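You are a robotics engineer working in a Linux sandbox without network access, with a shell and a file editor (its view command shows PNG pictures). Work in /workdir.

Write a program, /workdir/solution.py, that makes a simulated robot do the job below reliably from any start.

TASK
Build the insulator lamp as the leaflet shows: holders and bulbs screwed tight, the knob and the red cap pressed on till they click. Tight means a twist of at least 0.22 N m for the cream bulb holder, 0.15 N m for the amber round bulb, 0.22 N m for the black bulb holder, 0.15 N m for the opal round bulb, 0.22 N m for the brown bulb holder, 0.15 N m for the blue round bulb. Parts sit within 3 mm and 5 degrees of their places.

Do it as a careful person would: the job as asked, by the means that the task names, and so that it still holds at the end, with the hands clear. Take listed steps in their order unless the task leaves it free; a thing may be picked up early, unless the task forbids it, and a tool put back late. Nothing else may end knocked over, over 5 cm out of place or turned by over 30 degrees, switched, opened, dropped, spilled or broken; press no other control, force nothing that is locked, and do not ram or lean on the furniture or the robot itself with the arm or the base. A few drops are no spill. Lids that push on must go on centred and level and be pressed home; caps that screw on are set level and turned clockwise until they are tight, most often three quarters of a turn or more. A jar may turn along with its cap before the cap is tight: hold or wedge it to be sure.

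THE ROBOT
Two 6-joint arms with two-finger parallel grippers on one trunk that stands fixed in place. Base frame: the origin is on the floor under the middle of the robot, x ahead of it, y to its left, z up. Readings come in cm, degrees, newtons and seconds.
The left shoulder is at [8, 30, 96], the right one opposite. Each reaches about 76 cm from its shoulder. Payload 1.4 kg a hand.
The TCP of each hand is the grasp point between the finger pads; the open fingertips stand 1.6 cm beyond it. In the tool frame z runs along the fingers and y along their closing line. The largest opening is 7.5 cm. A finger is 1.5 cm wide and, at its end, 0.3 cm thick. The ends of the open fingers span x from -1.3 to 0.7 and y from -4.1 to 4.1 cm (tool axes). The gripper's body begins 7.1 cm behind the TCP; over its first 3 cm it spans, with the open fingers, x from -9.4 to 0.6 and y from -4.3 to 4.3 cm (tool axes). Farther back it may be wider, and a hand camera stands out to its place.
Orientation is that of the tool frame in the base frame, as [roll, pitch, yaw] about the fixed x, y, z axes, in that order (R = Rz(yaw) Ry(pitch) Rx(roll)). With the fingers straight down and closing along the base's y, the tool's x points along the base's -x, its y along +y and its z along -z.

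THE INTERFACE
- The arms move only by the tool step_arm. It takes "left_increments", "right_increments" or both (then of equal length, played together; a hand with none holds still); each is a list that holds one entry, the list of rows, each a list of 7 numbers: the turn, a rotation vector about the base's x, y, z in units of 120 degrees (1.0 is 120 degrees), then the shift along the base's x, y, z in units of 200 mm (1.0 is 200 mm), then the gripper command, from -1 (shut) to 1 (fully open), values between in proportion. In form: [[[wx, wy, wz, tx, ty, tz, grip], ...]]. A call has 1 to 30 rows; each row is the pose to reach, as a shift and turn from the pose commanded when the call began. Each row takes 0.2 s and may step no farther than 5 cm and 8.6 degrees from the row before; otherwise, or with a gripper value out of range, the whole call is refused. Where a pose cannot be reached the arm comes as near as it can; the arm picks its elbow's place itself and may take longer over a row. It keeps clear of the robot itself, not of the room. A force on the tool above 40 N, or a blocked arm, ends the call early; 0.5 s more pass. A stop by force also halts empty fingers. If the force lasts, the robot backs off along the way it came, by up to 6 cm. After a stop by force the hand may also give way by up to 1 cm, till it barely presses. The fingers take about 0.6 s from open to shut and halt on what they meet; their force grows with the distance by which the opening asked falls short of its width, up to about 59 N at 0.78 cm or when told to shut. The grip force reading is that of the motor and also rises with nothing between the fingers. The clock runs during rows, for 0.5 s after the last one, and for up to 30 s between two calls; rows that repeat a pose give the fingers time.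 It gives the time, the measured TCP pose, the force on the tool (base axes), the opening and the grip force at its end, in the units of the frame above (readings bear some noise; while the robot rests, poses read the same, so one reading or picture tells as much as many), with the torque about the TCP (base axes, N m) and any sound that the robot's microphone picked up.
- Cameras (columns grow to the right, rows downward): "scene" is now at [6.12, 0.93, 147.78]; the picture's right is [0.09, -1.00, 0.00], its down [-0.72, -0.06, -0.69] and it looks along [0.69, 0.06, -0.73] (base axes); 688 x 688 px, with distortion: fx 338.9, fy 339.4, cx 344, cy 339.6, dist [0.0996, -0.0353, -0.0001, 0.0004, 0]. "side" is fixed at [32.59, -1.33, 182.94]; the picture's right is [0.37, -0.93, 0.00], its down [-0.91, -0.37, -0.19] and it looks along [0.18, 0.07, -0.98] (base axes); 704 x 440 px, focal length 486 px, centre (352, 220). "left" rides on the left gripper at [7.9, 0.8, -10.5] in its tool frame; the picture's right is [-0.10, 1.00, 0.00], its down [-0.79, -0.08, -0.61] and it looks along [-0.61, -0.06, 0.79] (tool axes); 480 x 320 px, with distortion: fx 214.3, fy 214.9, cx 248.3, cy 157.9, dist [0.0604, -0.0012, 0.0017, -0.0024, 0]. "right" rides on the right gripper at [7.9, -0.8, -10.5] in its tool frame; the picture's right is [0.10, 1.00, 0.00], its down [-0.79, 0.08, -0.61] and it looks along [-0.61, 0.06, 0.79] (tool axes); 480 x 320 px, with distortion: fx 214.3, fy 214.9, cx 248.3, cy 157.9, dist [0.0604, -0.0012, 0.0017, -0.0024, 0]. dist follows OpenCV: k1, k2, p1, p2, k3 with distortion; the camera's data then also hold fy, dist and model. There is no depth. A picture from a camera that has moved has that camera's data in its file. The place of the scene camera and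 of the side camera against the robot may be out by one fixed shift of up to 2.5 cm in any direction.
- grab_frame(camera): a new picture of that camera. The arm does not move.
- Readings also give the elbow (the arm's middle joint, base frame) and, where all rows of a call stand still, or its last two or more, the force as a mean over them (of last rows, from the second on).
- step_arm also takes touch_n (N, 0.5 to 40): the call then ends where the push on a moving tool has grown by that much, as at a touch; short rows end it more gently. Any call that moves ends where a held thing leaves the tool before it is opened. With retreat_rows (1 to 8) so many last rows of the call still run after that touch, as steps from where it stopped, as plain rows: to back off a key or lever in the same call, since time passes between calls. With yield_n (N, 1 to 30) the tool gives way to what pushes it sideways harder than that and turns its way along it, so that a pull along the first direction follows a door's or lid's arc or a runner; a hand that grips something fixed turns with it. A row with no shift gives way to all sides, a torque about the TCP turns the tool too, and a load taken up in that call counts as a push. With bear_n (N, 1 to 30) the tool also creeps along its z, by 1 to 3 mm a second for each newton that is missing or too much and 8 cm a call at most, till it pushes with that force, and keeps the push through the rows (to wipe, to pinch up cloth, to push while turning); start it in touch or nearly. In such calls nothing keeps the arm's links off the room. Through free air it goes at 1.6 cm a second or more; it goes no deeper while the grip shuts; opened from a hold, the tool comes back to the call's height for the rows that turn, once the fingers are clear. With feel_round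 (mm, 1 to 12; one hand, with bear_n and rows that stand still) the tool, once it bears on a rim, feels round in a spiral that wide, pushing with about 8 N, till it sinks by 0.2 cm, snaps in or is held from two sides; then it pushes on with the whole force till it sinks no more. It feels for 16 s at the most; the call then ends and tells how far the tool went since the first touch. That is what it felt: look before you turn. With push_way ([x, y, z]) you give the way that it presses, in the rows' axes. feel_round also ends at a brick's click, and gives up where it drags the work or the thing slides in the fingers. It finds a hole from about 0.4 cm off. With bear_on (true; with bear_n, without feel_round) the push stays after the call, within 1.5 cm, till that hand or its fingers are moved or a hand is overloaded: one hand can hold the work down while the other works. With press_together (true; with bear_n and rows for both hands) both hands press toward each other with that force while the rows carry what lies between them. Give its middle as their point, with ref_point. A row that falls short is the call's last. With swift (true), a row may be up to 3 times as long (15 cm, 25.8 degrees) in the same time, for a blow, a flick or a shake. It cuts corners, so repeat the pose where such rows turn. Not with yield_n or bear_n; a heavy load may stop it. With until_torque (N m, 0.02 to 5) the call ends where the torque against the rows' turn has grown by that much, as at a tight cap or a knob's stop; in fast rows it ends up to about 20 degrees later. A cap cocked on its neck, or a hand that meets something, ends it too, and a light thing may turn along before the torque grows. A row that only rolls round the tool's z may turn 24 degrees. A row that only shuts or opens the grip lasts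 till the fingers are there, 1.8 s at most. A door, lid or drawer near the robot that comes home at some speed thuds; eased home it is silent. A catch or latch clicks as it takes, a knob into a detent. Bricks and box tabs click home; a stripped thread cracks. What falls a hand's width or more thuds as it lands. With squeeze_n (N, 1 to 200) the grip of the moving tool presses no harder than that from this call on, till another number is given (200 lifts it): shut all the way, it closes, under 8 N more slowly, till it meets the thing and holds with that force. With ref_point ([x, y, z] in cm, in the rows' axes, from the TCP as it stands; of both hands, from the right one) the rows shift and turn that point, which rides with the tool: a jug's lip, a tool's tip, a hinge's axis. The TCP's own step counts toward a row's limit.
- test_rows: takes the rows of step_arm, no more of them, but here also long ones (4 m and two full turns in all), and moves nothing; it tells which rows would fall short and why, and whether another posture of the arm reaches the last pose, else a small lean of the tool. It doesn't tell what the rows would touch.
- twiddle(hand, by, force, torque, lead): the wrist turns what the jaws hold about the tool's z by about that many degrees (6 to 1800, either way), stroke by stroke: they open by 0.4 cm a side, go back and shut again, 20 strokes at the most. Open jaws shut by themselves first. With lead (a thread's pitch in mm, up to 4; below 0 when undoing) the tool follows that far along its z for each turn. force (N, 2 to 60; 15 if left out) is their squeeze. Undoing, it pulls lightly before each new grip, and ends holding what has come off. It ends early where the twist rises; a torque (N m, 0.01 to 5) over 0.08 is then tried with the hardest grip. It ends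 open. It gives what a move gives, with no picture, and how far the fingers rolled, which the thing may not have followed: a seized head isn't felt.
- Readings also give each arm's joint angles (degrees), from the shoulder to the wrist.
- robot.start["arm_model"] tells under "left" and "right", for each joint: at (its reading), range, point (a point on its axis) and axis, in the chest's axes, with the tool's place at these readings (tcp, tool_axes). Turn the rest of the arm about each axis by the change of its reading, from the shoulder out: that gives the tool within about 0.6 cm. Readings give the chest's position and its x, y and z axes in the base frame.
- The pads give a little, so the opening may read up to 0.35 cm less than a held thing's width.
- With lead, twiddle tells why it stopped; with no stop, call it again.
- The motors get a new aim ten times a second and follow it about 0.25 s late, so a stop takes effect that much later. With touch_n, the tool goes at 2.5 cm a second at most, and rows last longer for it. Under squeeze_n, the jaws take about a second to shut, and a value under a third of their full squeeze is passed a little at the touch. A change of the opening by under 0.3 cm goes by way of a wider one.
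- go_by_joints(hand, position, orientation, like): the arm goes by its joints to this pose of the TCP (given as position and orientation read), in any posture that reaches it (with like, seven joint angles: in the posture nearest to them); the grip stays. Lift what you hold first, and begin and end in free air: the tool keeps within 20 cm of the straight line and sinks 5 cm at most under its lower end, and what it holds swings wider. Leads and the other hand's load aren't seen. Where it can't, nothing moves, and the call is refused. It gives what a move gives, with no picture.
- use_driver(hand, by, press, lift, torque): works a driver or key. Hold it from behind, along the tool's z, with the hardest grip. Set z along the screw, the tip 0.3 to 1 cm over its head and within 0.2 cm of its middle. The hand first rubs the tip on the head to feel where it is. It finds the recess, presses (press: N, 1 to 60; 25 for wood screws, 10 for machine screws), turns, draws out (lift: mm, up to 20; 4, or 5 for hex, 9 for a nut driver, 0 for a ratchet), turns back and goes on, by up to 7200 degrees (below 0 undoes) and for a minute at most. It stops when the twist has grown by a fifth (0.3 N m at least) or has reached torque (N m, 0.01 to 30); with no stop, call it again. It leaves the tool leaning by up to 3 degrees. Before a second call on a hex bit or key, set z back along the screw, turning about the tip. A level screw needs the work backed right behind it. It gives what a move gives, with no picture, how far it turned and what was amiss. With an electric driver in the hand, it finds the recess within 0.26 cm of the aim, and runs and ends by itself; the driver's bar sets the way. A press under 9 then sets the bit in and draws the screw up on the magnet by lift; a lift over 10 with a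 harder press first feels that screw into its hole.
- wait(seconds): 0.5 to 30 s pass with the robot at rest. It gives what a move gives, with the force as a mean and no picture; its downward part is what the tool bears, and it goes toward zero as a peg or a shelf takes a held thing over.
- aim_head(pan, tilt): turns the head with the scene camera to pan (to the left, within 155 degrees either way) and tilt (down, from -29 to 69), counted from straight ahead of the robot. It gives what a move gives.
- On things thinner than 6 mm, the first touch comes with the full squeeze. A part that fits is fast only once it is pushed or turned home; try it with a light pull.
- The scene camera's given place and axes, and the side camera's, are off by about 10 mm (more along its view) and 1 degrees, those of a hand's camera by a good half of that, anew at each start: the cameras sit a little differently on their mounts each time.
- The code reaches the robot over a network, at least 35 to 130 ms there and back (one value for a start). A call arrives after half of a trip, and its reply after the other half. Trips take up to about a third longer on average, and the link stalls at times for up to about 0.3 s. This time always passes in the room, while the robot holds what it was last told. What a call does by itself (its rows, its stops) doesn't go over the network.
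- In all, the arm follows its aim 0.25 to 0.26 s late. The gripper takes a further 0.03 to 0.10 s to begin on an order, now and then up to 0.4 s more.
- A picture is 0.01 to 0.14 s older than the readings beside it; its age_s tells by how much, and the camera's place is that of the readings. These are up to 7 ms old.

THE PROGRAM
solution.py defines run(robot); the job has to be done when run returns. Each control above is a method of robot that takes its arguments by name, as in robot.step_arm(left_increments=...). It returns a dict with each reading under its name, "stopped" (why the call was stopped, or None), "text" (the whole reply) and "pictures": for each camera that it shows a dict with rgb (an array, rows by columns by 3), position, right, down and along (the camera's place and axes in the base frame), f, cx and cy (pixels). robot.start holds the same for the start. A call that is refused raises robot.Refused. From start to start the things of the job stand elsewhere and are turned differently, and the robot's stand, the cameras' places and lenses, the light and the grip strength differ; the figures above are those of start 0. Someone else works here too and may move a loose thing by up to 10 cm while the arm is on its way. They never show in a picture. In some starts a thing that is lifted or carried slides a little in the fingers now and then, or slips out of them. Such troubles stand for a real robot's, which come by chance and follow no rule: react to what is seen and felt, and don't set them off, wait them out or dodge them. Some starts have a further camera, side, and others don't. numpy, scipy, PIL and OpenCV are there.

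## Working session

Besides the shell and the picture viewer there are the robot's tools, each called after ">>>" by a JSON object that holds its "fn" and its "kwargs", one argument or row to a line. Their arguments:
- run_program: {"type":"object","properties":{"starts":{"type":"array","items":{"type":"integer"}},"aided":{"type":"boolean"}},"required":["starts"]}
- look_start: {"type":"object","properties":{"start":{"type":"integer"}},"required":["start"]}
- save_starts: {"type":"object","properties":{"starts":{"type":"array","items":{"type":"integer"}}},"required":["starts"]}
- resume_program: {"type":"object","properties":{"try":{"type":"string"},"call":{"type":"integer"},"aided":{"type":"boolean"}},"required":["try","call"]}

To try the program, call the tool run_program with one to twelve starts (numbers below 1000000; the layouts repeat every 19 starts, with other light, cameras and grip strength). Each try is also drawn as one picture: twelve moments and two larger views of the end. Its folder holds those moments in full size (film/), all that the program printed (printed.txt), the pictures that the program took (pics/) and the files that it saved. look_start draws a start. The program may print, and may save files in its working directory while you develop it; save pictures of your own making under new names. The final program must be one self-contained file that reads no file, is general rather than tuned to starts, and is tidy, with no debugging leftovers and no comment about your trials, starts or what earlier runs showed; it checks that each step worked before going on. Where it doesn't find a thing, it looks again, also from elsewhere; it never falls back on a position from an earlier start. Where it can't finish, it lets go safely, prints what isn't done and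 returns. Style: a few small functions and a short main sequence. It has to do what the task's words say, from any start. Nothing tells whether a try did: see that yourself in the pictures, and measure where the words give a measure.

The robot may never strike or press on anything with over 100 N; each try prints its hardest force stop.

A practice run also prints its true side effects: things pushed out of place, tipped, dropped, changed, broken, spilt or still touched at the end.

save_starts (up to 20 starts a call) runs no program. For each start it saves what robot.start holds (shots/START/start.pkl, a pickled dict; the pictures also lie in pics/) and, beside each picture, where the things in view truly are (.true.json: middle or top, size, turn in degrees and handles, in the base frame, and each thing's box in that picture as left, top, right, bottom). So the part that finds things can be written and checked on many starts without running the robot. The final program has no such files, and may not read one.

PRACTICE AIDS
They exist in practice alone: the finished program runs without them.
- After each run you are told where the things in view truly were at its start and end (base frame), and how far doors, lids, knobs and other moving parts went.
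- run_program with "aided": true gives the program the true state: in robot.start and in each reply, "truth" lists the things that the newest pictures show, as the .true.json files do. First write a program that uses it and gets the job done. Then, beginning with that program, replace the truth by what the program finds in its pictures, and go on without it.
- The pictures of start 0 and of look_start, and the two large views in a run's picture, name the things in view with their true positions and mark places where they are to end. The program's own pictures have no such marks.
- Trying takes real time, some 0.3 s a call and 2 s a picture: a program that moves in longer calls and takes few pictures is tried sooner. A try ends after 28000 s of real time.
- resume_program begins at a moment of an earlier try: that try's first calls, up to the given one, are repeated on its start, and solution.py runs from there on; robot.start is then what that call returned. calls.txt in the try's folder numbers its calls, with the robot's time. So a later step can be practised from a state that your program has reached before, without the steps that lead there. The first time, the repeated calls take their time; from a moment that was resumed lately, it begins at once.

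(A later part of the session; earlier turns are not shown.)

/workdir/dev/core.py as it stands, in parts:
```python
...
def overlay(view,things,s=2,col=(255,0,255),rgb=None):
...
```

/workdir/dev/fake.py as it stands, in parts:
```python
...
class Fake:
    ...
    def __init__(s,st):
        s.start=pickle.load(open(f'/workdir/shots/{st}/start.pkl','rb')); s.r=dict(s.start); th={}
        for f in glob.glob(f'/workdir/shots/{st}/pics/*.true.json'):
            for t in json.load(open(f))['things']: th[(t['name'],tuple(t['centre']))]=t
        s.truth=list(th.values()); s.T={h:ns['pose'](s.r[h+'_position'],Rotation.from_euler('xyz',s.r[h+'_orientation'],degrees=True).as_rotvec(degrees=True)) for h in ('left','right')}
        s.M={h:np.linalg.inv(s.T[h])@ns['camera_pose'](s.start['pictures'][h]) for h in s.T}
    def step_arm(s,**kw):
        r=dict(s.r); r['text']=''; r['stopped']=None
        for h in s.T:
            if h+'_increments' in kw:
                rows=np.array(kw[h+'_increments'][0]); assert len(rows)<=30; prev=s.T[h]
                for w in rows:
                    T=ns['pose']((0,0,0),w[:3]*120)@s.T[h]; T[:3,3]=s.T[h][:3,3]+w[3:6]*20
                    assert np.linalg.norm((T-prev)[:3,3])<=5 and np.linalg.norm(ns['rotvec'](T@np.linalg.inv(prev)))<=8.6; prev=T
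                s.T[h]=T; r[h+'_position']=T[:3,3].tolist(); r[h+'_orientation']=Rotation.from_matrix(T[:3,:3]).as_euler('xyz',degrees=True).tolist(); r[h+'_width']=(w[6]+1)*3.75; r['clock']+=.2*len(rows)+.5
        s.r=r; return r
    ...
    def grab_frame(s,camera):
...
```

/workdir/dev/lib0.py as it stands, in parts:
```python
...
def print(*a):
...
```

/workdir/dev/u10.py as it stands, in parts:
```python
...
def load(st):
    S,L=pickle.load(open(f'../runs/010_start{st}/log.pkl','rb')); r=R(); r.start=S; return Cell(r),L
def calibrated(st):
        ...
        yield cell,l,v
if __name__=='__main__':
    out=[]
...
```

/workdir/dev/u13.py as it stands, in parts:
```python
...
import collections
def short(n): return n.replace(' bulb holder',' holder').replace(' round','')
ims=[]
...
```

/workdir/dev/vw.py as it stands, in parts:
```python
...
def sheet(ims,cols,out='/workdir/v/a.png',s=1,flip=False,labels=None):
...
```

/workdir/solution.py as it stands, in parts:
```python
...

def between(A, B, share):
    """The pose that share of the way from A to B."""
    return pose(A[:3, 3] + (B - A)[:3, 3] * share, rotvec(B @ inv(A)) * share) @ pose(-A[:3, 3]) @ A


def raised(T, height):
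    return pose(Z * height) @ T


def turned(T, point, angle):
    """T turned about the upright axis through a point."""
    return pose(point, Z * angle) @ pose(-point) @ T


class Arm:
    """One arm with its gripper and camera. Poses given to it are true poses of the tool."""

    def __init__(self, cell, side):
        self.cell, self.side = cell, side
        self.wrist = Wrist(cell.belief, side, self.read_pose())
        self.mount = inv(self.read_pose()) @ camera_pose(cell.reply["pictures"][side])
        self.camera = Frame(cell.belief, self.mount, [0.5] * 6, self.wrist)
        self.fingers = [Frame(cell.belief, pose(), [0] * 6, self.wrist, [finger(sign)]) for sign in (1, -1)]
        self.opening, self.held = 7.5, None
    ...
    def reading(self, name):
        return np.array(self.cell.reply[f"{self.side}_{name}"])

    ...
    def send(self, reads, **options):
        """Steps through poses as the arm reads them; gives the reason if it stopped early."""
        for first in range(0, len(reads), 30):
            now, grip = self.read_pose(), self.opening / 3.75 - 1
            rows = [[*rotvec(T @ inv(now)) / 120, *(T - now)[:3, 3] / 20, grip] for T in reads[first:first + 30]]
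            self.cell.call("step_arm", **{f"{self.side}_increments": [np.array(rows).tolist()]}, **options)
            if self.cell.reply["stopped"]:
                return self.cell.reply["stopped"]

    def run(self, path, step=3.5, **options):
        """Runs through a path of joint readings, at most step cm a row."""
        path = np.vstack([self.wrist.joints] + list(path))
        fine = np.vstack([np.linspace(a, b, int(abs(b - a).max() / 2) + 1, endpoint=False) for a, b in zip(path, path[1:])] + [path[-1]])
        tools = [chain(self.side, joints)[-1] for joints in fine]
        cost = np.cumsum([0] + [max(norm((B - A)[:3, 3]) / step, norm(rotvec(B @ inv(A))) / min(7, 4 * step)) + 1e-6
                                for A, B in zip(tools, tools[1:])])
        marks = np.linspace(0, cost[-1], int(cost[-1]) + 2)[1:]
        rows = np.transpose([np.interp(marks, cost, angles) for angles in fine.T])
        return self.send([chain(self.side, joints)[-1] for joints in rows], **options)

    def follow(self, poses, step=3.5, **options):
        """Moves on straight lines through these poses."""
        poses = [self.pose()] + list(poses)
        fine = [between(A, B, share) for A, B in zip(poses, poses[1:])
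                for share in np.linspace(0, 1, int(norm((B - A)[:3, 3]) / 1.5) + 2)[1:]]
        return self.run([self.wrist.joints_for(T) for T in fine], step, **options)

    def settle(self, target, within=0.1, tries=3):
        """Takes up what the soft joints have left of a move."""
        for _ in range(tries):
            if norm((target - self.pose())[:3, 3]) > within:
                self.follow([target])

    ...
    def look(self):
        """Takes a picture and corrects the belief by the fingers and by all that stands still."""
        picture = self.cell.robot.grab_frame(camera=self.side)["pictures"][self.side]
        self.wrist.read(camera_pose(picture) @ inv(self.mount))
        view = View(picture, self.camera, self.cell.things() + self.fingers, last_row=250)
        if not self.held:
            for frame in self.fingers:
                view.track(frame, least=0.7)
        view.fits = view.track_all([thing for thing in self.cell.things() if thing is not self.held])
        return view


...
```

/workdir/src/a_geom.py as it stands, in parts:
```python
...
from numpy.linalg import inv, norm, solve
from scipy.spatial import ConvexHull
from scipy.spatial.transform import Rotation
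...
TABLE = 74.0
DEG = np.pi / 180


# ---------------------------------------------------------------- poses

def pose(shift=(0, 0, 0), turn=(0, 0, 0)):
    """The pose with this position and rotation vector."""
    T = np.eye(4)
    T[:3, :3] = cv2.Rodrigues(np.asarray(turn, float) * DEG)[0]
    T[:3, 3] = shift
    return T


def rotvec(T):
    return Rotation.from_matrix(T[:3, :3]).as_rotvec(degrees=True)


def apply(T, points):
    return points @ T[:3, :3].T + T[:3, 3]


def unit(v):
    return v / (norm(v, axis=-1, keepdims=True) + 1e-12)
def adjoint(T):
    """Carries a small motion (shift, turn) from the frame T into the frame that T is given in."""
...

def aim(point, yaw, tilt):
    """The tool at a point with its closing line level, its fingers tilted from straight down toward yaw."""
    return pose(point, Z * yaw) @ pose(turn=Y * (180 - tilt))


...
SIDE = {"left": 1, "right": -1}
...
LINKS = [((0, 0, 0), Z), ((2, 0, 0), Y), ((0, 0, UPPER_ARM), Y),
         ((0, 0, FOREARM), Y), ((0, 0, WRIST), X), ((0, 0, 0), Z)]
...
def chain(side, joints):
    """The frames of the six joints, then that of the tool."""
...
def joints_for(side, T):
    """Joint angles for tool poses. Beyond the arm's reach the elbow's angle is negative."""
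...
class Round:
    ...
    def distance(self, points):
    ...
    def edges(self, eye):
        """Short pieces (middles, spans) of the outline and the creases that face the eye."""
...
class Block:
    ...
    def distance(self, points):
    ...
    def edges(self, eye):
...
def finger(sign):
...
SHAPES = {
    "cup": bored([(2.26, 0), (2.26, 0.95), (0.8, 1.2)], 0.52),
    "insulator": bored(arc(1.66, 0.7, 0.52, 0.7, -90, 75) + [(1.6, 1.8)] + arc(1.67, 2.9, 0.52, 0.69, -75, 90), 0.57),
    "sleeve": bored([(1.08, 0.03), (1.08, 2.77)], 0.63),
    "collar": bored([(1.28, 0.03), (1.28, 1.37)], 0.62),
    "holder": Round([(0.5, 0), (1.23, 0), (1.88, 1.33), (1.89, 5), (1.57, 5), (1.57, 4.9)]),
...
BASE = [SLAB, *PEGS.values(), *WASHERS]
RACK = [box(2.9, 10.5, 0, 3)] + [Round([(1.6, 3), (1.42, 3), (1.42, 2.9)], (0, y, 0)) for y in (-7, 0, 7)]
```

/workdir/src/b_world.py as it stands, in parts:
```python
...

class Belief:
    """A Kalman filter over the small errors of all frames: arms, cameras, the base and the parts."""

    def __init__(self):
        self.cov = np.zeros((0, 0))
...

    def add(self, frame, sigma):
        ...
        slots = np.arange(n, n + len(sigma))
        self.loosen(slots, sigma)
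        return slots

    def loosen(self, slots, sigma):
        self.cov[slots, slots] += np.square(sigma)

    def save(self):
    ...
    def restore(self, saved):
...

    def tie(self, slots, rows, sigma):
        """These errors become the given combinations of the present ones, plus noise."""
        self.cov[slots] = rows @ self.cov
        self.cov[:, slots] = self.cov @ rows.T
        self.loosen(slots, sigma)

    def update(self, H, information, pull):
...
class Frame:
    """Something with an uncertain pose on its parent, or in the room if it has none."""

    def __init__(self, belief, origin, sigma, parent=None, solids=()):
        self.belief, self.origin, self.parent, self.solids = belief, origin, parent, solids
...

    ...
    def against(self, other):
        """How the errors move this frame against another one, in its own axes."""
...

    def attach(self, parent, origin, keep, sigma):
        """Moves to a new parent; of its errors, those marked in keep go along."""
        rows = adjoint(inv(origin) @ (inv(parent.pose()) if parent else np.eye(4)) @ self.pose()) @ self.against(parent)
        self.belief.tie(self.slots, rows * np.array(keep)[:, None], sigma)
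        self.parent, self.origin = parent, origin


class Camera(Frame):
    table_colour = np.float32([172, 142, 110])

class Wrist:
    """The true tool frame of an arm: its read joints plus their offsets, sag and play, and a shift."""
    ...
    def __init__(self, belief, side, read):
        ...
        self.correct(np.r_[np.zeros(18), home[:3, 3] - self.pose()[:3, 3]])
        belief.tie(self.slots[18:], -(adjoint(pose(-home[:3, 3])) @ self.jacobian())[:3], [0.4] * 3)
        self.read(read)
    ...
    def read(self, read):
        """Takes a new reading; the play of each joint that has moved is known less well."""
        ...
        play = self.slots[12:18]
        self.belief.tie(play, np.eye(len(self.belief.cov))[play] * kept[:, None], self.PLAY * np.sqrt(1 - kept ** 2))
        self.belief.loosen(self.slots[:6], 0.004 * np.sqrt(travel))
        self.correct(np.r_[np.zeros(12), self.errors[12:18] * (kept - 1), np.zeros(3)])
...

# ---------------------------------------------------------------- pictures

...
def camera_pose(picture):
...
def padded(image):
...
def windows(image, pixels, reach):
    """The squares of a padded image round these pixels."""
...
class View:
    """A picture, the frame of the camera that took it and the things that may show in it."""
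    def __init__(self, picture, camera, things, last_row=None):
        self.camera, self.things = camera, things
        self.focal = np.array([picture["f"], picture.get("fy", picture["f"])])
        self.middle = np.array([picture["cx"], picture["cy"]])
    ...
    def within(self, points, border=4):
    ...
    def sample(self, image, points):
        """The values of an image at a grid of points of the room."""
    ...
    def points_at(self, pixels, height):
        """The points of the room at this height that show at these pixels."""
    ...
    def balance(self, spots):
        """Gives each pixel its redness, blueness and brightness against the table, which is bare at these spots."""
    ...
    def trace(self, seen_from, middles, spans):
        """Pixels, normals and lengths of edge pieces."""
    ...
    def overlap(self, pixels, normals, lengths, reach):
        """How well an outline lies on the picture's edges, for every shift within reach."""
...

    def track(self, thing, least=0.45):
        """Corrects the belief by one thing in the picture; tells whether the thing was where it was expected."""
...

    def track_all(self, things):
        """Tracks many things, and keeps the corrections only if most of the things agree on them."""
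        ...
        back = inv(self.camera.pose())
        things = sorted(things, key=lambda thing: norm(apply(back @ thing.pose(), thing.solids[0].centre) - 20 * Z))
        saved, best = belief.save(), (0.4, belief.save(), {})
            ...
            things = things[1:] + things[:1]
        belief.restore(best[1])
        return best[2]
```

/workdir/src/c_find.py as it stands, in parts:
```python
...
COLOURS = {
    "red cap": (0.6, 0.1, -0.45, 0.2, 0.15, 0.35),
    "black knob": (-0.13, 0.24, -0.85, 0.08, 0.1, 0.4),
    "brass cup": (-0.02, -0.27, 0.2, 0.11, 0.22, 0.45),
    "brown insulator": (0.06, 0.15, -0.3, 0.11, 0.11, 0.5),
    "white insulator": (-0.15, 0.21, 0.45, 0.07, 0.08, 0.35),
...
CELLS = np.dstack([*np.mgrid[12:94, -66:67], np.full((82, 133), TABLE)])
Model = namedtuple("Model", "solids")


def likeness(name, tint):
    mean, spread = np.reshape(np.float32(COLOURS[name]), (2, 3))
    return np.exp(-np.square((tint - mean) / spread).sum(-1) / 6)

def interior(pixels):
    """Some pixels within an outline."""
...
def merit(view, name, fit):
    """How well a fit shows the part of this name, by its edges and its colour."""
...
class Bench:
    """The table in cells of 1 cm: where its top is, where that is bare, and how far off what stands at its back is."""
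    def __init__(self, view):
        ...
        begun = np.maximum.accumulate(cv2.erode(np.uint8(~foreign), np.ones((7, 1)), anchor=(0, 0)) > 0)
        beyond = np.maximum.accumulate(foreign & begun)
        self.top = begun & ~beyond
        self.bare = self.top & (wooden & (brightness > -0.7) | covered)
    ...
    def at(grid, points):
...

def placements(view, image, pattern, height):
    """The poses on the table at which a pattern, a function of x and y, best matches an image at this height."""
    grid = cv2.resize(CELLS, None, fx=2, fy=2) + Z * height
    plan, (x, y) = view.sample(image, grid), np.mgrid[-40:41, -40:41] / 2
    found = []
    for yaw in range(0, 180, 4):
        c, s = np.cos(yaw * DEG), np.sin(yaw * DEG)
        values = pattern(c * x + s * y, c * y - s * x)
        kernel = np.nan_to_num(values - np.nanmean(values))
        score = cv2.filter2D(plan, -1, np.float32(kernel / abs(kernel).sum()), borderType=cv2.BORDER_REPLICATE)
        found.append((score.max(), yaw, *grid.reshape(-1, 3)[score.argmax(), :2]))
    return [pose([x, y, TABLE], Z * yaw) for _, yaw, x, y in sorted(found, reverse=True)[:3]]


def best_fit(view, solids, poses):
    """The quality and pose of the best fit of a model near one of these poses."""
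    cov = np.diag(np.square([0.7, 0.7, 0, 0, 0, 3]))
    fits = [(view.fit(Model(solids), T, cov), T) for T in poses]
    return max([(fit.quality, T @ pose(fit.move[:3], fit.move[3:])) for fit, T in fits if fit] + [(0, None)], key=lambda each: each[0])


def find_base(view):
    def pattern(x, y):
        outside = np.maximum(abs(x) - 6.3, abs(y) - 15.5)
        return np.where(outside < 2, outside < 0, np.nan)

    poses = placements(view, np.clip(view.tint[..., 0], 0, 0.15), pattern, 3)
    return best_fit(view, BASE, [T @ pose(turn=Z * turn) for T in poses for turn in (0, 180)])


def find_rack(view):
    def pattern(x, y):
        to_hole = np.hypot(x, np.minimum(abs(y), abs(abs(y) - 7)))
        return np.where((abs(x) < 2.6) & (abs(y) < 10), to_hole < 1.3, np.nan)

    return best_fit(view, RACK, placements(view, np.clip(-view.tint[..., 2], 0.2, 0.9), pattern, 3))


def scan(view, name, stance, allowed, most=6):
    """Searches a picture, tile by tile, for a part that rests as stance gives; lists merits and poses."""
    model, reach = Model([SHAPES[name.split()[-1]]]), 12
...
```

```bash
cd /workdir && cp -r src /tmp/src_old && python - <<'E'
import re
p='src/a_geom.py'; s=open(p).read()
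s=s.replace('from scipy.spatial import ConvexHull','from scipy.optimize import linear_sum_assignment\nfrom scipy.spatial import ConvexHull')
s=s.replace('''DEG = np.pi / 180

''','''DEG = np.pi / 180

# The leaflet in its order: each part, its peg, and the height of its foot above the base when it is home.
Step = namedtuple("Step", "name peg seat")
STEPS = [Step(*step) for step in (
    ("red cap", "switch", 0.3), ("black knob", "dimmer", 0.3),
    ("brass cup", "short rod", 0), ("brass cup", "long rod", 0), ("brass cup", "third rod", 0),
    ("brown insulator", "short rod", 1.2), ("white insulator", "long rod", 1.2), ("copper sleeve", "third rod", 1.2),
    ("steel collar", "long rod", 4.8), ("white insulator", "third rod", 4.0),
    ("green insulator", "long rod", 6.2),
    ("cream holder", "short rod", 4.8), ("black holder", "long rod", 9.8), ("brown holder", "third rod", 7.6),
    ("amber bulb", "short rod", 7.0), ("opal bulb", "long rod", 12.0), ("blue bulb", "third rod", 9.8))]


class Trouble(Exception):
    """Something did not go as it should."""


def kind_of(name):
    return name.split()[-1]

''')
s=s.replace('''def aim(point, yaw, tilt):''','''def between(A, B, share):
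    """The pose that share of the way from A to B."""
    return pose(A[:3, 3] + (B - A)[:3, 3] * share, rotvec(B @ inv(A)) * share) @ pose(-A[:3, 3]) @ A


def raised(T, height):
    return pose(Z * height) @ T


def turned(T, point, turn):
    """T turned about a point."""
    return pose(point, turn) @ pose(-point) @ T


def aim(point, yaw, tilt):''')
open(p,'w').write(s)

p='src/b_world.py'; s=open(p).read()
s=s.replace('''class Belief:''','''def spread(*sigma):
    return np.diag(np.square(sigma, dtype=float))


def sliding(T, shift, turn):
    """The covariance of a thing at T that may have slid and turned on the table."""
    along = adjoint(inv(T) @ pose(T[:3, 3]))
    return along @ spread(shift, shift, 0, 0, 0, turn) @ along.T


class Belief:''')
s=s.replace('''        self.loosen(slots, sigma)
        return slots

    def loosen(self, slots, sigma):
        self.cov[slots, slots] += np.square(sigma)
''','''        self.loosen(slots, spread(*sigma))
        return slots

    def loosen(self, slots, noise):
        self.cov[np.ix_(slots, slots)] += noise
''')
s=s.replace('def tie(self, slots, rows, sigma):','def tie(self, slots, rows, noise):').replace('''@ rows.T
        self.loosen(slots, sigma)''','''@ rows.T
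        self.loosen(slots, noise)''')
s=s.replace('''    def __init__(self, belief, origin, sigma, parent=None, solids=()):''','''    def __init__(self, belief, origin, sigma=(0,) * 6, parent=None, solids=()):''')
s=s.replace('''    def attach(self, parent, origin, keep, sigma):
        """Moves to a new parent; of its errors, those marked in keep go along."""''','''    def loosen(self, noise):
        self.belief.loosen(self.slots, noise)

    def attach(self, parent, origin, noise, keep=(0,) * 6):
        """Moves to a new parent; of its errors, those marked in keep go along."""''')
s=s.replace('rows * np.array(keep)[:, None], sigma)','rows * np.array(keep)[:, None], noise)')
s=s.replace("[:3], [0.4] * 3)","[:3], spread(0.4, 0.4, 0.4))")
s=s.replace("self.PLAY * np.sqrt(1 - kept ** 2))","np.diag(self.PLAY ** 2 * (1 - kept ** 2)))")
s=s.replace("self.belief.loosen(self.slots[:6], 0.004 * np.sqrt(travel))","self.belief.loosen(self.slots[:6], np.diag(0.004 ** 2 * travel))")
s=s.replace('''class Camera(Frame):''','''class Thing(Frame):
    """The base, the rack or a part. Until it is seen it is kept out of the way, on the floor."""

    def __init__(self, belief, name, solids):
        super().__init__(belief, pose(), solids=solids)
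        self.name, self.kind, self.shape = name, kind_of(name), solids[0]
        self.seen, self.step = False, None

    def foot(self):
        return self.pose()[:3, 3]


class Camera(Frame):''')
old=s[s.index('    def track(self, thing, least=0.45):'):s.index('    def track_all')]
s=s.replace(old,'''    def absorb(self, thing, fit):
        damping = inv(np.eye(6) + fit.information @ spread(0.02, 0.02, 0.02, 0.1, 0.1, 0.1))
        thing.belief.update(thing.against(self.camera), damping @ fit.information, damping @ fit.pull)

    def track(self, thing, least=0.45):
        """Fits a thing where it is expected, and corrects the belief by it if it is there."""
        H = thing.against(self.camera)
        fit = self.fit(thing, thing.pose(), H @ thing.belief.cov @ H.T)
        if fit and fit.quality > least:
            self.absorb(thing, fit)
        return fit

    def enter(self, thing, T):
        """Takes a thing into the belief that this picture shows on the table at T."""
        thing.attach(None, T, sliding(T, 5, 10))
        thing.seen, thing.step = True, None
        if thing not in self.things:
            self.things.append(thing)
        fit = self.fit(thing, T, sliding(T, 0.2, 1))
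        if fit:
            self.absorb(thing, fit)

''')
s=s.replace("apply(back @ thing.pose(), thing.solids[0].centre)","apply(back @ thing.pose(), thing.shape.centre)")
s=s.replace('''        belief.restore(best[1])
        return best[2]''','''        belief.restore(best[1])
        self.fits = {thing: fit for thing, fit in best[2].items() if fit}''')
s=s.replace('self.camera, self.things = camera, things\n','self.camera, self.things, self.fits = camera, things, {}\n')
open(p,'w').write(s)

p='src/c_find.py'; s=open(p).read()
s=s.replace('(0.6, 0.1, -0.45, 0.2, 0.15, 0.35)','(0.55, 0.08, -0.3, 0.25, 0.12, 0.45)').replace('(-0.13, 0.24, -0.85, 0.08, 0.1, 0.4)','(-0.12, 0.22, -0.55, 0.07, 0.09, 0.4)')
s=s.replace('''    mean, spread = np.reshape(np.float32(COLOURS[name]), (2, 3))
    return np.exp(-np.square((tint - mean) / spread).sum(-1) / 6)''','''    mean, sigma = np.reshape(np.float32(COLOURS[name]), (2, 3))
    return np.exp(-np.square((tint - mean) / sigma).sum(-1) / 6)''')
s=s.replace('''        beyond = np.maximum.accumulate(foreign & begun)
''','''        beyond = cv2.morphologyEx(np.uint8(np.maximum.accumulate(foreign & begun)), cv2.MORPH_OPEN, np.ones((1, 11))) > 0
''')
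a=s.index('def placements'); 
s=s[:a]+'''def placements(view, image, pattern, height):
    """Poses on the table, in two different places, at which a pattern of x and y best matches an image at this height."""
    grid = cv2.resize(CELLS, None, fx=2, fy=2) + Z * height
    plan, (x, y) = view.sample(image, grid), np.mgrid[-40:41, -40:41] / 2
    scores, points, poses = [], grid.reshape(-1, 3), []
    for yaw in np.arange(0, 180, 4) * DEG:
        values = pattern(np.cos(yaw) * x + np.sin(yaw) * y, np.cos(yaw) * y - np.sin(yaw) * x)
        kernel = np.nan_to_num(values - np.nanmean(values))
        scores.append(cv2.filter2D(plan, -1, np.float32(kernel / abs(kernel).sum()), borderType=cv2.BORDER_REPLICATE).ravel())
    scores = np.array(scores)
    for _ in range(2):
        best = np.argsort(-scores.max(1))[:3]
        places = points[scores[best].argmax(1)]
        poses += [pose([*place[:2], TABLE], Z * 4 * k) for k, place in zip(best, places)]
        scores[:, norm(points - places[0], axis=1) < 8] = -1
    return poses


def best_fit(view, thing, poses, cov):
    """The quality and pose of the best fit of a thing near one of these poses."""
    fits = [(view.fit(thing, T, cov), T) for T in poses]
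    return max([(fit.quality, T @ pose(fit.move[:3], fit.move[3:])) for fit, T in fits if fit] + [(0, None)], key=lambda each: each[0])


def find_base(view):
    def pattern(x, y):
        outside = np.maximum(abs(x) - 6.3, abs(y) - 15.5)
        return np.where(outside < 2, outside < 0, np.nan)

    return [T @ pose(turn=Z * turn) for T in placements(view, np.clip(view.tint[..., 0], 0, 0.08), pattern, 3) for turn in (0, 180)]


def find_rack(view):
    def pattern(x, y):
        to_hole = np.hypot(x, np.minimum(abs(y), abs(abs(y) - 7)))
        return np.where((abs(x) < 2.6) & (abs(y) < 10), to_hole < 1.3, np.nan)

    return placements(view, np.clip(-view.tint[..., 2], 0.2, 0.9), pattern, 3)


def scan(view, name, stance, allowed, most=6):
    """Searches a picture, tile by tile, for the likeliest poses of a part that rests as stance gives."""
    model, reach = Model([SHAPES[kind_of(name)]]), 12
    centre = apply(stance, model.solids[0].centre)
    colour = likeness(name, view.tint)
    tiles = np.mgrid[reach:view.size[0]:2 * reach, reach:view.size[1]:2 * reach].reshape(2, -1).T
    promising = cv2.dilate(cv2.blur(colour, (5, 5)), np.ones((3 * reach, 3 * reach)))[tiles[:, 1], tiles[:, 0]] > 0.35
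    colour, back, found = padded(colour), inv(view.camera.pose()), []
    for tile, point in zip(tiles[promising], view.points_at(tiles[promising], TABLE + centre[2])):
        if not allowed(point, 6):
            continue
        T = pose(point - centre) @ stance
        middles, spans = view.edges(model, T)
        shown = np.nonzero(view.within(apply(back @ T, middles), -20))[0]
        if len(shown) > 0.5 * len(middles):
            shown = shown[::len(shown) // 60 + 1]
            pixels, normals, lengths = view.trace(back @ T, middles[shown], spans[shown])
            score = view.overlap(pixels, normals, lengths, reach) + 0.7 * np.mean(windows(colour, interior(pixels), reach), axis=0)
            shift = np.array(np.unravel_index(score.argmax(), score.shape))[::-1] - reach
            point = view.points_at((tile + shift)[None], TABLE + centre[2])[0]
            if allowed(point, 0):
                found.append((score.max(), *point))
    points = []
    for _, *point in sorted(found, reverse=True):
        if len(points) < most and all(norm(other - point) > 1 for other in points):
            points.append(np.array(point))
    return [pose(point - centre) @ stance for point in points]


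def sightings(view, name, stance, allowed):
    """Where a picture may show a part of this name."""
    model = Model([SHAPES[kind_of(name)]])
    for T in scan(view, name, stance, allowed):
        fit = view.fit(model, T, sliding(T, 0.35, 10))
        if fit and fit.share > 0.5:
            worth = merit(view, name, fit) * min(1, 0.5 + 0.6 * fit.share)
            yield Sighting(name, worth, T @ pose(fit.move[:3], fit.move[3:]), fit.pixels.mean(0), np.ptp(fit.pixels, axis=0).min() / 2)


def assign(view, parts, found):
    """Shares out the sightings among the missing parts, so that no blob of the picture counts twice."""
    blobs = []
    for sighting in sorted(found, key=lambda each: -each.worth * each.radius):
        near = [blob for blob in blobs if norm(blob[0].pixel - sighting.pixel) < max(blob[0].radius, sighting.radius)]
        near[0].append(sighting) if near else blobs.append([sighting])
    best = [[max([each for each in blob if each.name == part.name], key=lambda each: each.worth, default=None)
             for blob in blobs] for part in parts]
    gains = np.array([[(each.worth - 0.25) * part.shape.extent if each else 0 for each in row] for part, row in zip(parts, best)])
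    for i, j in zip(*linear_sum_assignment(gains, maximize=True)):
        if best[i][j]:
            view.enter(parts[i], best[i][j].pose)
'''
s=s.replace('Model = namedtuple("Model", "solids")','Model = namedtuple("Model", "solids")\nSighting = namedtuple("Sighting", "name worth pose pixel radius")')
open(p,'w').write(s)
E
cat > src/d_arm.py <<'E'


# ---------------------------------------------------------------- arms

STIFFNESS = np.array([80, 80, 80, 40, 10, 10]) * DEG


class Arm:
    """One arm with its gripper and camera. Poses given to it are true poses of the tool."""

    def __init__(self, cell, side):
        self.cell, self.side = cell, side
        self.wrist = Wrist(cell.belief, side, self.read_pose())
        self.mount = inv(self.read_pose()) @ camera_pose(cell.reply["pictures"][side])
        self.camera = Camera(cell.belief, self.mount, [0.5] * 6, self.wrist)
        self.fingers = [Frame(cell.belief, pose(), parent=self.wrist, solids=[finger(sign)]) for sign in (1, -1)]
        self.opening, self.held, self.strain, self.shunned = 7.5, None, np.zeros(6), []
        self.refresh()

    def reading(self, name):
        return np.array(self.cell.reply[f"{self.side}_{name}"])

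    def read_pose(self):
        return pose(self.reading("position"), Rotation.from_euler("xyz", self.reading("orientation") * DEG).as_rotvec() / DEG)

    def refresh(self):
        self.wrist.read(self.read_pose())
        for frame, sign in zip(self.fingers, (1, -1)):
            frame.origin = pose(Y * sign * self.reading("width") / 2)

    def pose(self):
        return self.wrist.pose()

    def way_to(self, read):
        """The turn and shift from the present reading to another."""
        now = self.read_pose()
        return np.r_[rotvec(read @ inv(now)), (read - now)[:3, 3]]

    def send(self, reads, **options):
        """Steps through poses as the arm reads them; tells whether it stopped at a torque that was asked for."""
        for first in range(0, len(reads), 30):
            batch = reads[first:first + 30]
            rows = [[*(self.way_to(T) / np.repeat([120, 20], 3)).tolist(), self.opening / 3.75 - 1] for T in batch]
            stopped = self.cell.call("step_arm", **{f"{self.side}_increments": [rows]}, **options)
            self.strain = np.zeros(6) if stopped or "bear_n" in options else self.strain + self.way_to(batch[-1])
            if self.held and self.reading("width") < self.held.shape.radius:
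                part, self.held = self.held, None
                part.attach(None, pose(), spread(*[0] * 6))
                part.seen = False
                raise Trouble(f"the {part.name} slipped out of the fingers")
            if stopped and "torque grew" not in stopped:
                raise Trouble(stopped)
            if stopped:
                return True
        return False

    def run(self, path, step=3.5, **options):
        """Runs through a path of joint readings, at most step cm a row."""
        path = np.vstack([self.wrist.joints] + list(path))
        fine = np.vstack([np.linspace(a, b, int(abs(b - a).max() / 2) + 1, endpoint=False) for a, b in zip(path, path[1:])] + [path[-1]])
        tools = [chain(self.side, joints)[-1] for joints in fine]
        cost = np.cumsum([0] + [max(norm((B - A)[:3, 3]) / step, norm(rotvec(B @ inv(A))) / min(7, 4 * step)) + 1e-6
                                for A, B in zip(tools, tools[1:])])
        marks = np.linspace(0, cost[-1], int(cost[-1]) + 2)[1:]
        rows = np.transpose([np.interp(marks, cost, angles) for angles in fine.T])
        return self.send([chain(self.side, joints)[-1] for joints in rows], **options)

    def follow(self, *poses, step=2, **options):
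        """Moves on straight lines through these poses."""
        poses = [self.pose(), *poses]
        fine = [between(A, B, share) for A, B in zip(poses, poses[1:])
                for share in np.linspace(0, 1, int(norm((B - A)[:3, 3]) / 1.5) + 2)[1:]]
        return self.run([self.wrist.joints_for(T) for T in fine], step, **options)

    def settle(self, target, within, tries=2):
        """Takes up what the soft joints have left of a move."""
        for _ in range(tries):
            if norm((target - self.pose())[:3, 3]) > within:
                self.follow(target)

    def give(self, force, point):
        """How far the joints must be sent beyond their place for a point on the tool to push with this force."""
        frames = self.wrist.frames
        return np.array([np.cross(point - F[:3, 3], force) @ F[:3, :3] @ axis / 100 for F, (_, axis) in zip(frames, LINKS)]) / STIFFNESS

    def relax(self):
        """Takes the command back to where the tool is, so that it stops pushing."""
        now, (turn, shift), rows = self.read_pose(), -self.strain.reshape(2, 3), int(norm(self.strain) / 1.5) + 1
        self.send([pose(shift * k / rows) @ turned(now, now[:3, 3], turn * k / rows) for k in range(1, rows + 1)])

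    def jaws(self, opening):
        self.opening = float(np.clip(opening, 0, 7.5))
        self.send([self.read_pose()])
        return self.reading("width")

    def look(self):
        """Takes a picture and corrects the belief by the fingers and by all that stands still."""
        picture = self.cell.robot.grab_frame(camera=self.side)["pictures"][self.side]
        self.wrist.read(camera_pose(picture) @ inv(self.mount))
        view = View(picture, self.camera, self.cell.things() + self.fingers, last_row=250)
        if not self.held:
            for frame in self.fingers:
                view.track(frame, least=0.7)
        view.track_all([thing for thing in self.cell.things() if thing is not self.held])
        view.balance(CELLS[self.cell.bench.bare])
        return view
E
cat > src/g_cell.py <<'E'


# ---------------------------------------------------------------- the bench

class Cell:
    """The robot and all that is known about its bench."""

    def __init__(self, robot):
        self.robot, self.reply, self.belief = robot, robot.start, Belief()
        self.base, self.rack = Thing(self.belief, "base", BASE), Thing(self.belief, "rack", RACK)
        self.parts = [Thing(self.belief, step.name, [SHAPES[kind_of(step.name)]]) for step in STEPS]
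        self.arms = [Arm(self, side) for side in SIDE]
        self.head = self.bench = None

    def things(self):
        return [thing for thing in [self.base, self.rack] + self.parts if thing.seen]

    def call(self, control, **arguments):
        self.reply = getattr(self.robot, control)(**arguments)
        for arm in self.arms:
            arm.refresh()
        return self.reply["stopped"]

    def free(self, point, margin):
        """Whether nothing that is known stands within this margin of a point on the table."""
        point = point * [1, 1, 0] + Z * (TABLE + 1)
        return all(thing.shape.distance(apply(inv(thing.pose()), point)) > margin for thing in self.things())

    def doubt(self, view):
        """Gives up the loose parts that a picture should show and does not."""
        for part, fit in view.fits.items():
            if part in self.parts and not part.parent and fit.share > 0.75 and merit(view, part.name, fit) < 0.3:
                log('  doubt', part.name, part.foot(), '%.2f %.2f' % (fit.quality, merit(view, part.name, fit))) #D
                part.seen = False
                view.things.remove(part)

    def search(self, view):
        """Looks in a picture for the parts that are missing."""
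        def allowed(point, slack):
            return self.bench.at(self.bench.off_top, point) <= 1 + slack and (slack or self.free(point, 0.7))

        missing = [part for part in self.parts if not part.seen]
        found = [each for name in sorted({part.name for part in missing}) for each in sightings(view, name, pose(), allowed) if each.worth > 0.38]
        if found:
            assign(view, missing, found)
        for part in missing: log('  found' if part.seen else '  missing', part.name, part.foot()) #D

    def glance(self):
        """Takes stock with the head camera."""
        picture = self.robot.grab_frame(camera="scene")["pictures"]["scene"]
        self.head = self.head or Camera(self.belief, camera_pose(picture), [1.6, 1.6, 1.8, 0.8, 0.8, 0.8])
        view = View(picture, self.head, self.things())
        view.balance(CELLS[self.bench.bare] if self.bench else CELLS[26:50, 36:96].reshape(-1, 3))
        view.track_all([thing for thing in self.things() if not thing.parent])
        for thing, find in ((self.base, find_base), (self.rack, find_rack)):
            if thing not in view.fits or view.fits[thing].quality < 0.45:
                quality, T = best_fit(view, thing, find(view), spread(0.7, 0.7, 0, 0, 0, 3))
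                log('  find', thing.name, quality, T is not None and T[:2, 3]) #D
                if quality > 0.42:
                    view.enter(thing, T)
        self.bench = self.bench or Bench(view)
        self.doubt(view)
        self.search(view)
        self.bench = Bench(view)
        return view
E
cat > dev/u15.py <<'E'
from core import *
class R: pass
def short(n): return n.replace(' bulb holder',' holder').replace(' round','')
V=[]
def log(*a):
    if V: print(*a)
import core; core.log=log
def errs(cell,tr):
    out=[]
    for p in [cell.base]+cell.parts:
        c=[np.array(t['centre'][:2]) for t in tr.values() if short(t['name'])==p.name or p.name=='base' and 'base' in t['name']]
        if not p.seen: out.append('MISS:'+p.name)
        elif c: out.append(min((p.foot()[:2]-x for x in c),key=norm))
    e=np.array([o for o in out if not isinstance(o,str)]); m=np.median(e,0); return f"median {m} worst {norm(e-m,axis=1).max():.2f} "+' '.join(o for o in out if isinstance(o,str))
def survey(st,each=None):
    S,L=pickle.load(open(f'../runs/010_start{st}/log.pkl','rb')); r=R(); r.start=S; cell=Cell(r); tr={}
    for l in L:
        for t in l['truth']: tr[t['name'],tuple(t['centre'])]=t
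    for l in L:
        r.grab_frame=lambda camera:dict(pictures={camera:l['pic']}); t0=time.time(); V[:]=[] if l['cam']=='scene' else [1]
        if l['cam']=='scene': v=cell.glance()
        else:
            arm=cell.arms[l['cam']=='right']; v=arm.look(); cell.doubt(v); cell.search(v)
        if each: each(cell,l,v,tr,time.time()-t0)
    return cell,tr
if __name__=='__main__':
  for st in map(int,sys.argv[1:]):
    def each(cell,l,v,tr,dt):
        ms=sorted((merit(v,p.name,f),p.name) for p,f in v.fits.items() if p in cell.parts and f.share>.75)
        print(st,l['cam'],len(v.fits),'q %.2f'%np.mean([f.quality for f in v.fits.values()]+[.7]),ms and '%.2f %s'%ms[0],errs(cell,tr),'%.1fs'%dt)
    cell,tr=survey(st,each); pickle.dump(([p.foot() for p in cell.parts[:2]]),open(f'/tmp/ck{st}.pkl','wb'))
E
cd dev; (python u15.py 19 20 21 22 23 > /tmp/a.txt 2>&1 &  python u15.py 24 25 26 27 28 > /tmp/b.txt 2>&1; wait); head -40 /tmp/a.txt
```

```text
19 scene 0 q 0.70 [] median [-0.82  0.55] worst 0.80  6.4s
19 left 14 q 0.72 0.55 black holder median [ 0.05 -0.08] worst 0.56  0.4s
19 left 14 q 0.70 0.53 cream holder median [-0.06 -0.35] worst 0.55  0.3s
19 left 14 q 0.71 0.49 cream holder median [-0.   -0.24] worst 0.52  0.3s
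19 left 12 q 0.70 0.34 black holder median [ 0.01 -0.18] worst 0.50  0.3s
19 left 8 q 0.73 0.57 black holder median [-0.12 -0.2 ] worst 0.52  0.1s
19 left 4 q 0.69 0.60 black holder median [-0.09 -0.13] worst 0.48  0.1s
19 right 13 q 0.77 0.75 cream holder median [ 0.07 -0.04] worst 0.44  0.4s
19 right 16 q 0.79 0.66 brown holder median [ 0.04 -0.11] worst 0.46  0.3s
19 right 15 q 0.72 0.55 white insulator median [ 0.06 -0.12] worst 0.44  0.3s
19 right 17 q 0.79 0.64 white insulator median [ 0.1  -0.12] worst 0.41  0.3s
19 right 5 q 0.77 0.65 cream holder median [ 0.1  -0.13] worst 0.40  0.2s
19 right 7 q 0.82 0.50 black knob median [ 0.09 -0.18] worst 0.40  0.2s
20 scene 0 q 0.70 [] median [-0.15  0.07] worst 0.76  6.8s
20 left 14 q 0.75 0.52 brass cup median [-0.02 -0.26] worst 0.54  0.3s
20 left 13 q 0.75 0.49 green insulator median [-0.01 -0.19] worst 0.35  0.2s
20 left 11 q 0.75 0.59 brass cup median [0.47 0.11] worst 0.52  0.2s
20 left 3 q 0.70 0.77 opal bulb median [0.5  0.14] worst 0.50  0.1s
20 left 11 q 0.78 0.57 red cap median [0.58 0.16] worst 0.53  0.2s
20 left 7 q 0.74 0.61 black holder median [0.68 0.13] worst 0.59  0.2s
20 right 12 q 0.77 0.64 brass cup median [0.34 0.07] worst 0.47  0.3s
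20 right 11 q 0.77 0.65 white insulator median [ 0.14 -0.07] worst 0.43  0.2s
20 right 11 q 0.76 0.56 white insulator median [-0.04  0.05] worst 0.42  0.2s
20 right 3 q 0.69 0.51 white insulator median [-0.05  0.04] worst 0.42  0.1s
20 right 10 q 0.73 0.47 brown holder median [-0.06  0.02] worst 0.40  0.2s
20 right 8 q 0.77 0.56 brass cup median [-0.04  0.06] worst 0.41  0.2s
21 scene 0 q 0.70 [] median [-1.2   0.35] worst 1.53  4.6s
  doubt copper sleeve [39.6  25.47 74.  ] 0.24 0.20
  found copper sleeve [40.91 26.52 74.  ]
21 left 13 q 0.72 0.20 copper sleeve median [-0.25 -0.1 ] worst 0.87  0.4s
21 left 17 q 0.75 0.57 white insulator median [-0.35 -0.31] worst 0.77  0.2s
21 left 13 q 0.76 0.44 brass cup median [-0.19  0.01] worst 0.59  0.2s
21 left 7 q 0.73 0.52 cream holder median [-0.07  0.14] worst 0.53  0.1s
21 left 11 q 0.76 0.57 brass cup median [-0.1   0.16] worst 0.46  0.1s
21 left 8 q 0.68 0.41 amber bulb median [-0.14  0.19] worst 0.52  0.1s
21 right 17 q 0.77 0.51 white insulator median [-0.02  0.27] worst 0.40  0.2s
21 right 15 q 0.78 0.56 brown holder median [0.02 0.24] worst 0.40  0.3s
21 right 16 q 0.76 0.55 white insulator median [-0.01  0.24] worst 0.38  0.3s
21 right 10 q 0.76 0.73 white insulator median [0.02 0.23] worst 0.38  0.2s
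21 right 8 q 0.73 0.58 brown holder median [0.06 0.28] worst 0.37  0.2s
```

```bash
cd /workdir && cat /tmp/a.txt /tmp/b.txt | awk '/scene|doubt|found|missing|Error|Trace|MISS/{print; next} {n[$1]++; if(n[$1]==12||n[$1]==1) print}' | cut -c1-150 | tail -48; cat /tmp/a.txt /tmp/b.txt | grep -E "^[0-9]+ (left|right)" | awk '$6!="[]"{print $6,$7,$8}' | sort -n | head -12
```

```text
19 scene 0 q 0.70 [] median [-0.82  0.55] worst 0.80  6.4s
19 left 14 q 0.72 0.55 black holder median [ 0.05 -0.08] worst 0.56  0.4s
19 right 7 q 0.82 0.50 black knob median [ 0.09 -0.18] worst 0.40  0.2s
20 scene 0 q 0.70 [] median [-0.15  0.07] worst 0.76  6.8s
20 left 14 q 0.75 0.52 brass cup median [-0.02 -0.26] worst 0.54  0.3s
20 right 8 q 0.77 0.56 brass cup median [-0.04  0.06] worst 0.41  0.2s
21 scene 0 q 0.70 [] median [-1.2   0.35] worst 1.53  4.6s
  doubt copper sleeve [39.6  25.47 74.  ] 0.24 0.20
  found copper sleeve [40.91 26.52 74.  ]
21 left 13 q 0.72 0.20 copper sleeve median [-0.25 -0.1 ] worst 0.87  0.4s
21 right 9 q 0.77 0.61 black holder median [0.06 0.32] worst 0.37  0.2s
22 scene 0 q 0.70 [] median [1.31 0.98] worst 0.46  5.6s
22 left 14 q 0.74 0.59 brass cup median [ 0.41 -0.  ] worst 0.43  0.3s
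22 right 8 q 0.76 0.57 steel collar median [0.49 0.2 ] worst 0.40  0.2s
23 scene 0 q 0.70 [] median [-1.59 -0.19] worst 1.55  6.8s
23 left 13 q 0.77 0.35 copper sleeve median [-0.31 -0.1 ] worst 1.65  0.3s
  doubt copper sleeve [39.09 33.37 74.  ] 0.16 0.08
  found copper sleeve [40.28 34.6  74.  ]
23 right 9 q 0.75 0.67 opal bulb median [-0.11  0.16] worst 0.35  0.2s
24 scene 0 q 0.70 [] median [-0.04  0.22] worst 0.57  7.2s
24 left 12 q 0.75 0.45 white insulator median [ 0.32 -0.17] worst 0.88  0.3s
24 right 3 q 0.78 0.76 brass cup median [0.34 0.04] worst 0.84  0.1s
25 scene 0 q 0.70 [] median [1.17 0.33] worst 1.04  6.3s
25 left 12 q 0.77 0.54 brass cup median [ 0.24 -0.14] worst 0.92  0.3s
25 right 7 q 0.81 0.76 black holder median [ 0.15 -0.  ] worst 0.97  0.1s
26 scene 0 q 0.70 [] median [-0.59 -0.51] worst 0.65  5.7s
26 left 16 q 0.78 0.52 brass cup median [-0.1  -0.47] worst 0.92  0.3s
26 right 9 q 0.77 0.40 white insulator median [0.08 0.1 ] worst 0.34  0.2s
27 scene 0 q 0.70 [] median [-0.88 -1.21] worst 75.94  7.8s
27 left 13 q 0.80 0.64 brown holder median [-0.04 -0.57] worst 75.17  0.2s
  doubt white insulator [139.78  53.24  74.  ] 0.24 0.23
  found white insulator [136.73  53.52  74.  ]
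  doubt white insulator [136.76  53.56  74.  ] 0.15 0.15
  found white insulator [195.73 -16.88  74.  ]
27 right 7 q 0.78 0.81 copper sleeve median [ 0.15 -0.21] worst 144.86  0.2s
28 scene 0 q 0.70 [] median [-0.26 -0.56] worst 1.05  6.4s
28 left 15 q 0.73 0.62 brown insulator median [ 0.06 -0.21] worst 0.51  0.3s
  doubt cream holder [30.21 -8.5  74.  ] 0.87 0.28
  missing cream holder [30.21 -8.5  74.  ]
28 right 11 q 0.74 0.28 cream holder median [ 0.19 -0.16] worst 0.33 MISS:cream holder 0.8s
  missing cream holder [30.24 -8.49 74.  ]
28 right 4 q 0.70 0.58 steel collar median [ 0.21 -0.14] worst 0.33 MISS:cream holder 0.5s
  found cream holder [30.17 -8.59 74.  ]
0.08 copper sleeve
0.15 white insulator
0.20 copper sleeve
0.23 white insulator
0.28 cream holder
0.32 brown holder
0.32 white insulator
0.33 brass cup
0.33 white insulator
0.34 black holder
0.34 brown holder
0.34 white insulator
```

```bash
cd /workdir/dev && cat > u16.py <<'E'
from u15 import *
ims=[]
for st in map(int,sys.argv[1:]):
    def each(cell,l,v,tr,dt):
        if l['cam']=='scene':
            b=cell.bench; m=np.dstack([b.top*120+b.bare*135,b.top*120+b.bare*135,(b.to_back<0)*255]).astype(np.uint8)[::-1,::-1]
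            ims.extend([overlay(v,v.things,2)[380:1080,100:1200][::1,::1],cv2.resize(m,None,fx=3,fy=3,interpolation=cv2.INTER_NEAREST)])
    cell,tr=survey(st,each)
    for p in [cell.base]+cell.parts:
        c=[np.array(t['centre'][:2]) for t in tr.values() if short(t['name'])==p.name or p.name=='base' and 'base' in t['name']]
        if c:
            e=min((p.foot()[:2]-x for x in c),key=norm)
            if norm(e)>.6: print(st,p.name,p.foot(),e,c)
sheet(ims,2,out='/workdir/v/a.png')
E
python u16.py 27 24 25 | grep -v "found\|doubt"
```

```text
27 white insulator [194.75 -16.73  74.  ] [129.25 -65.93] [array([53.7, 38.4]), array([65.5, 49.2])]
24 white insulator [72.13 34.68 74.  ] [0.73 0.78] [array([72.1, 25.4]), array([71.4, 33.9])]
24 white insulator [72.95 25.98 74.  ] [0.85 0.58] [array([72.1, 25.4]), array([71.4, 33.9])]
24 cream holder [ 76.34 -28.16  74.  ] [0.74 0.04] [array([ 75.6, -28.2])]
24 amber bulb [ 38.45 -39.39  74.  ] [ 0.55 -0.39] [array([ 37.9, -39. ])]
25 white insulator [75.59 47.13 74.  ] [0.89 0.63] [array([48.7, 39. ]), array([74.7, 46.5])]
```

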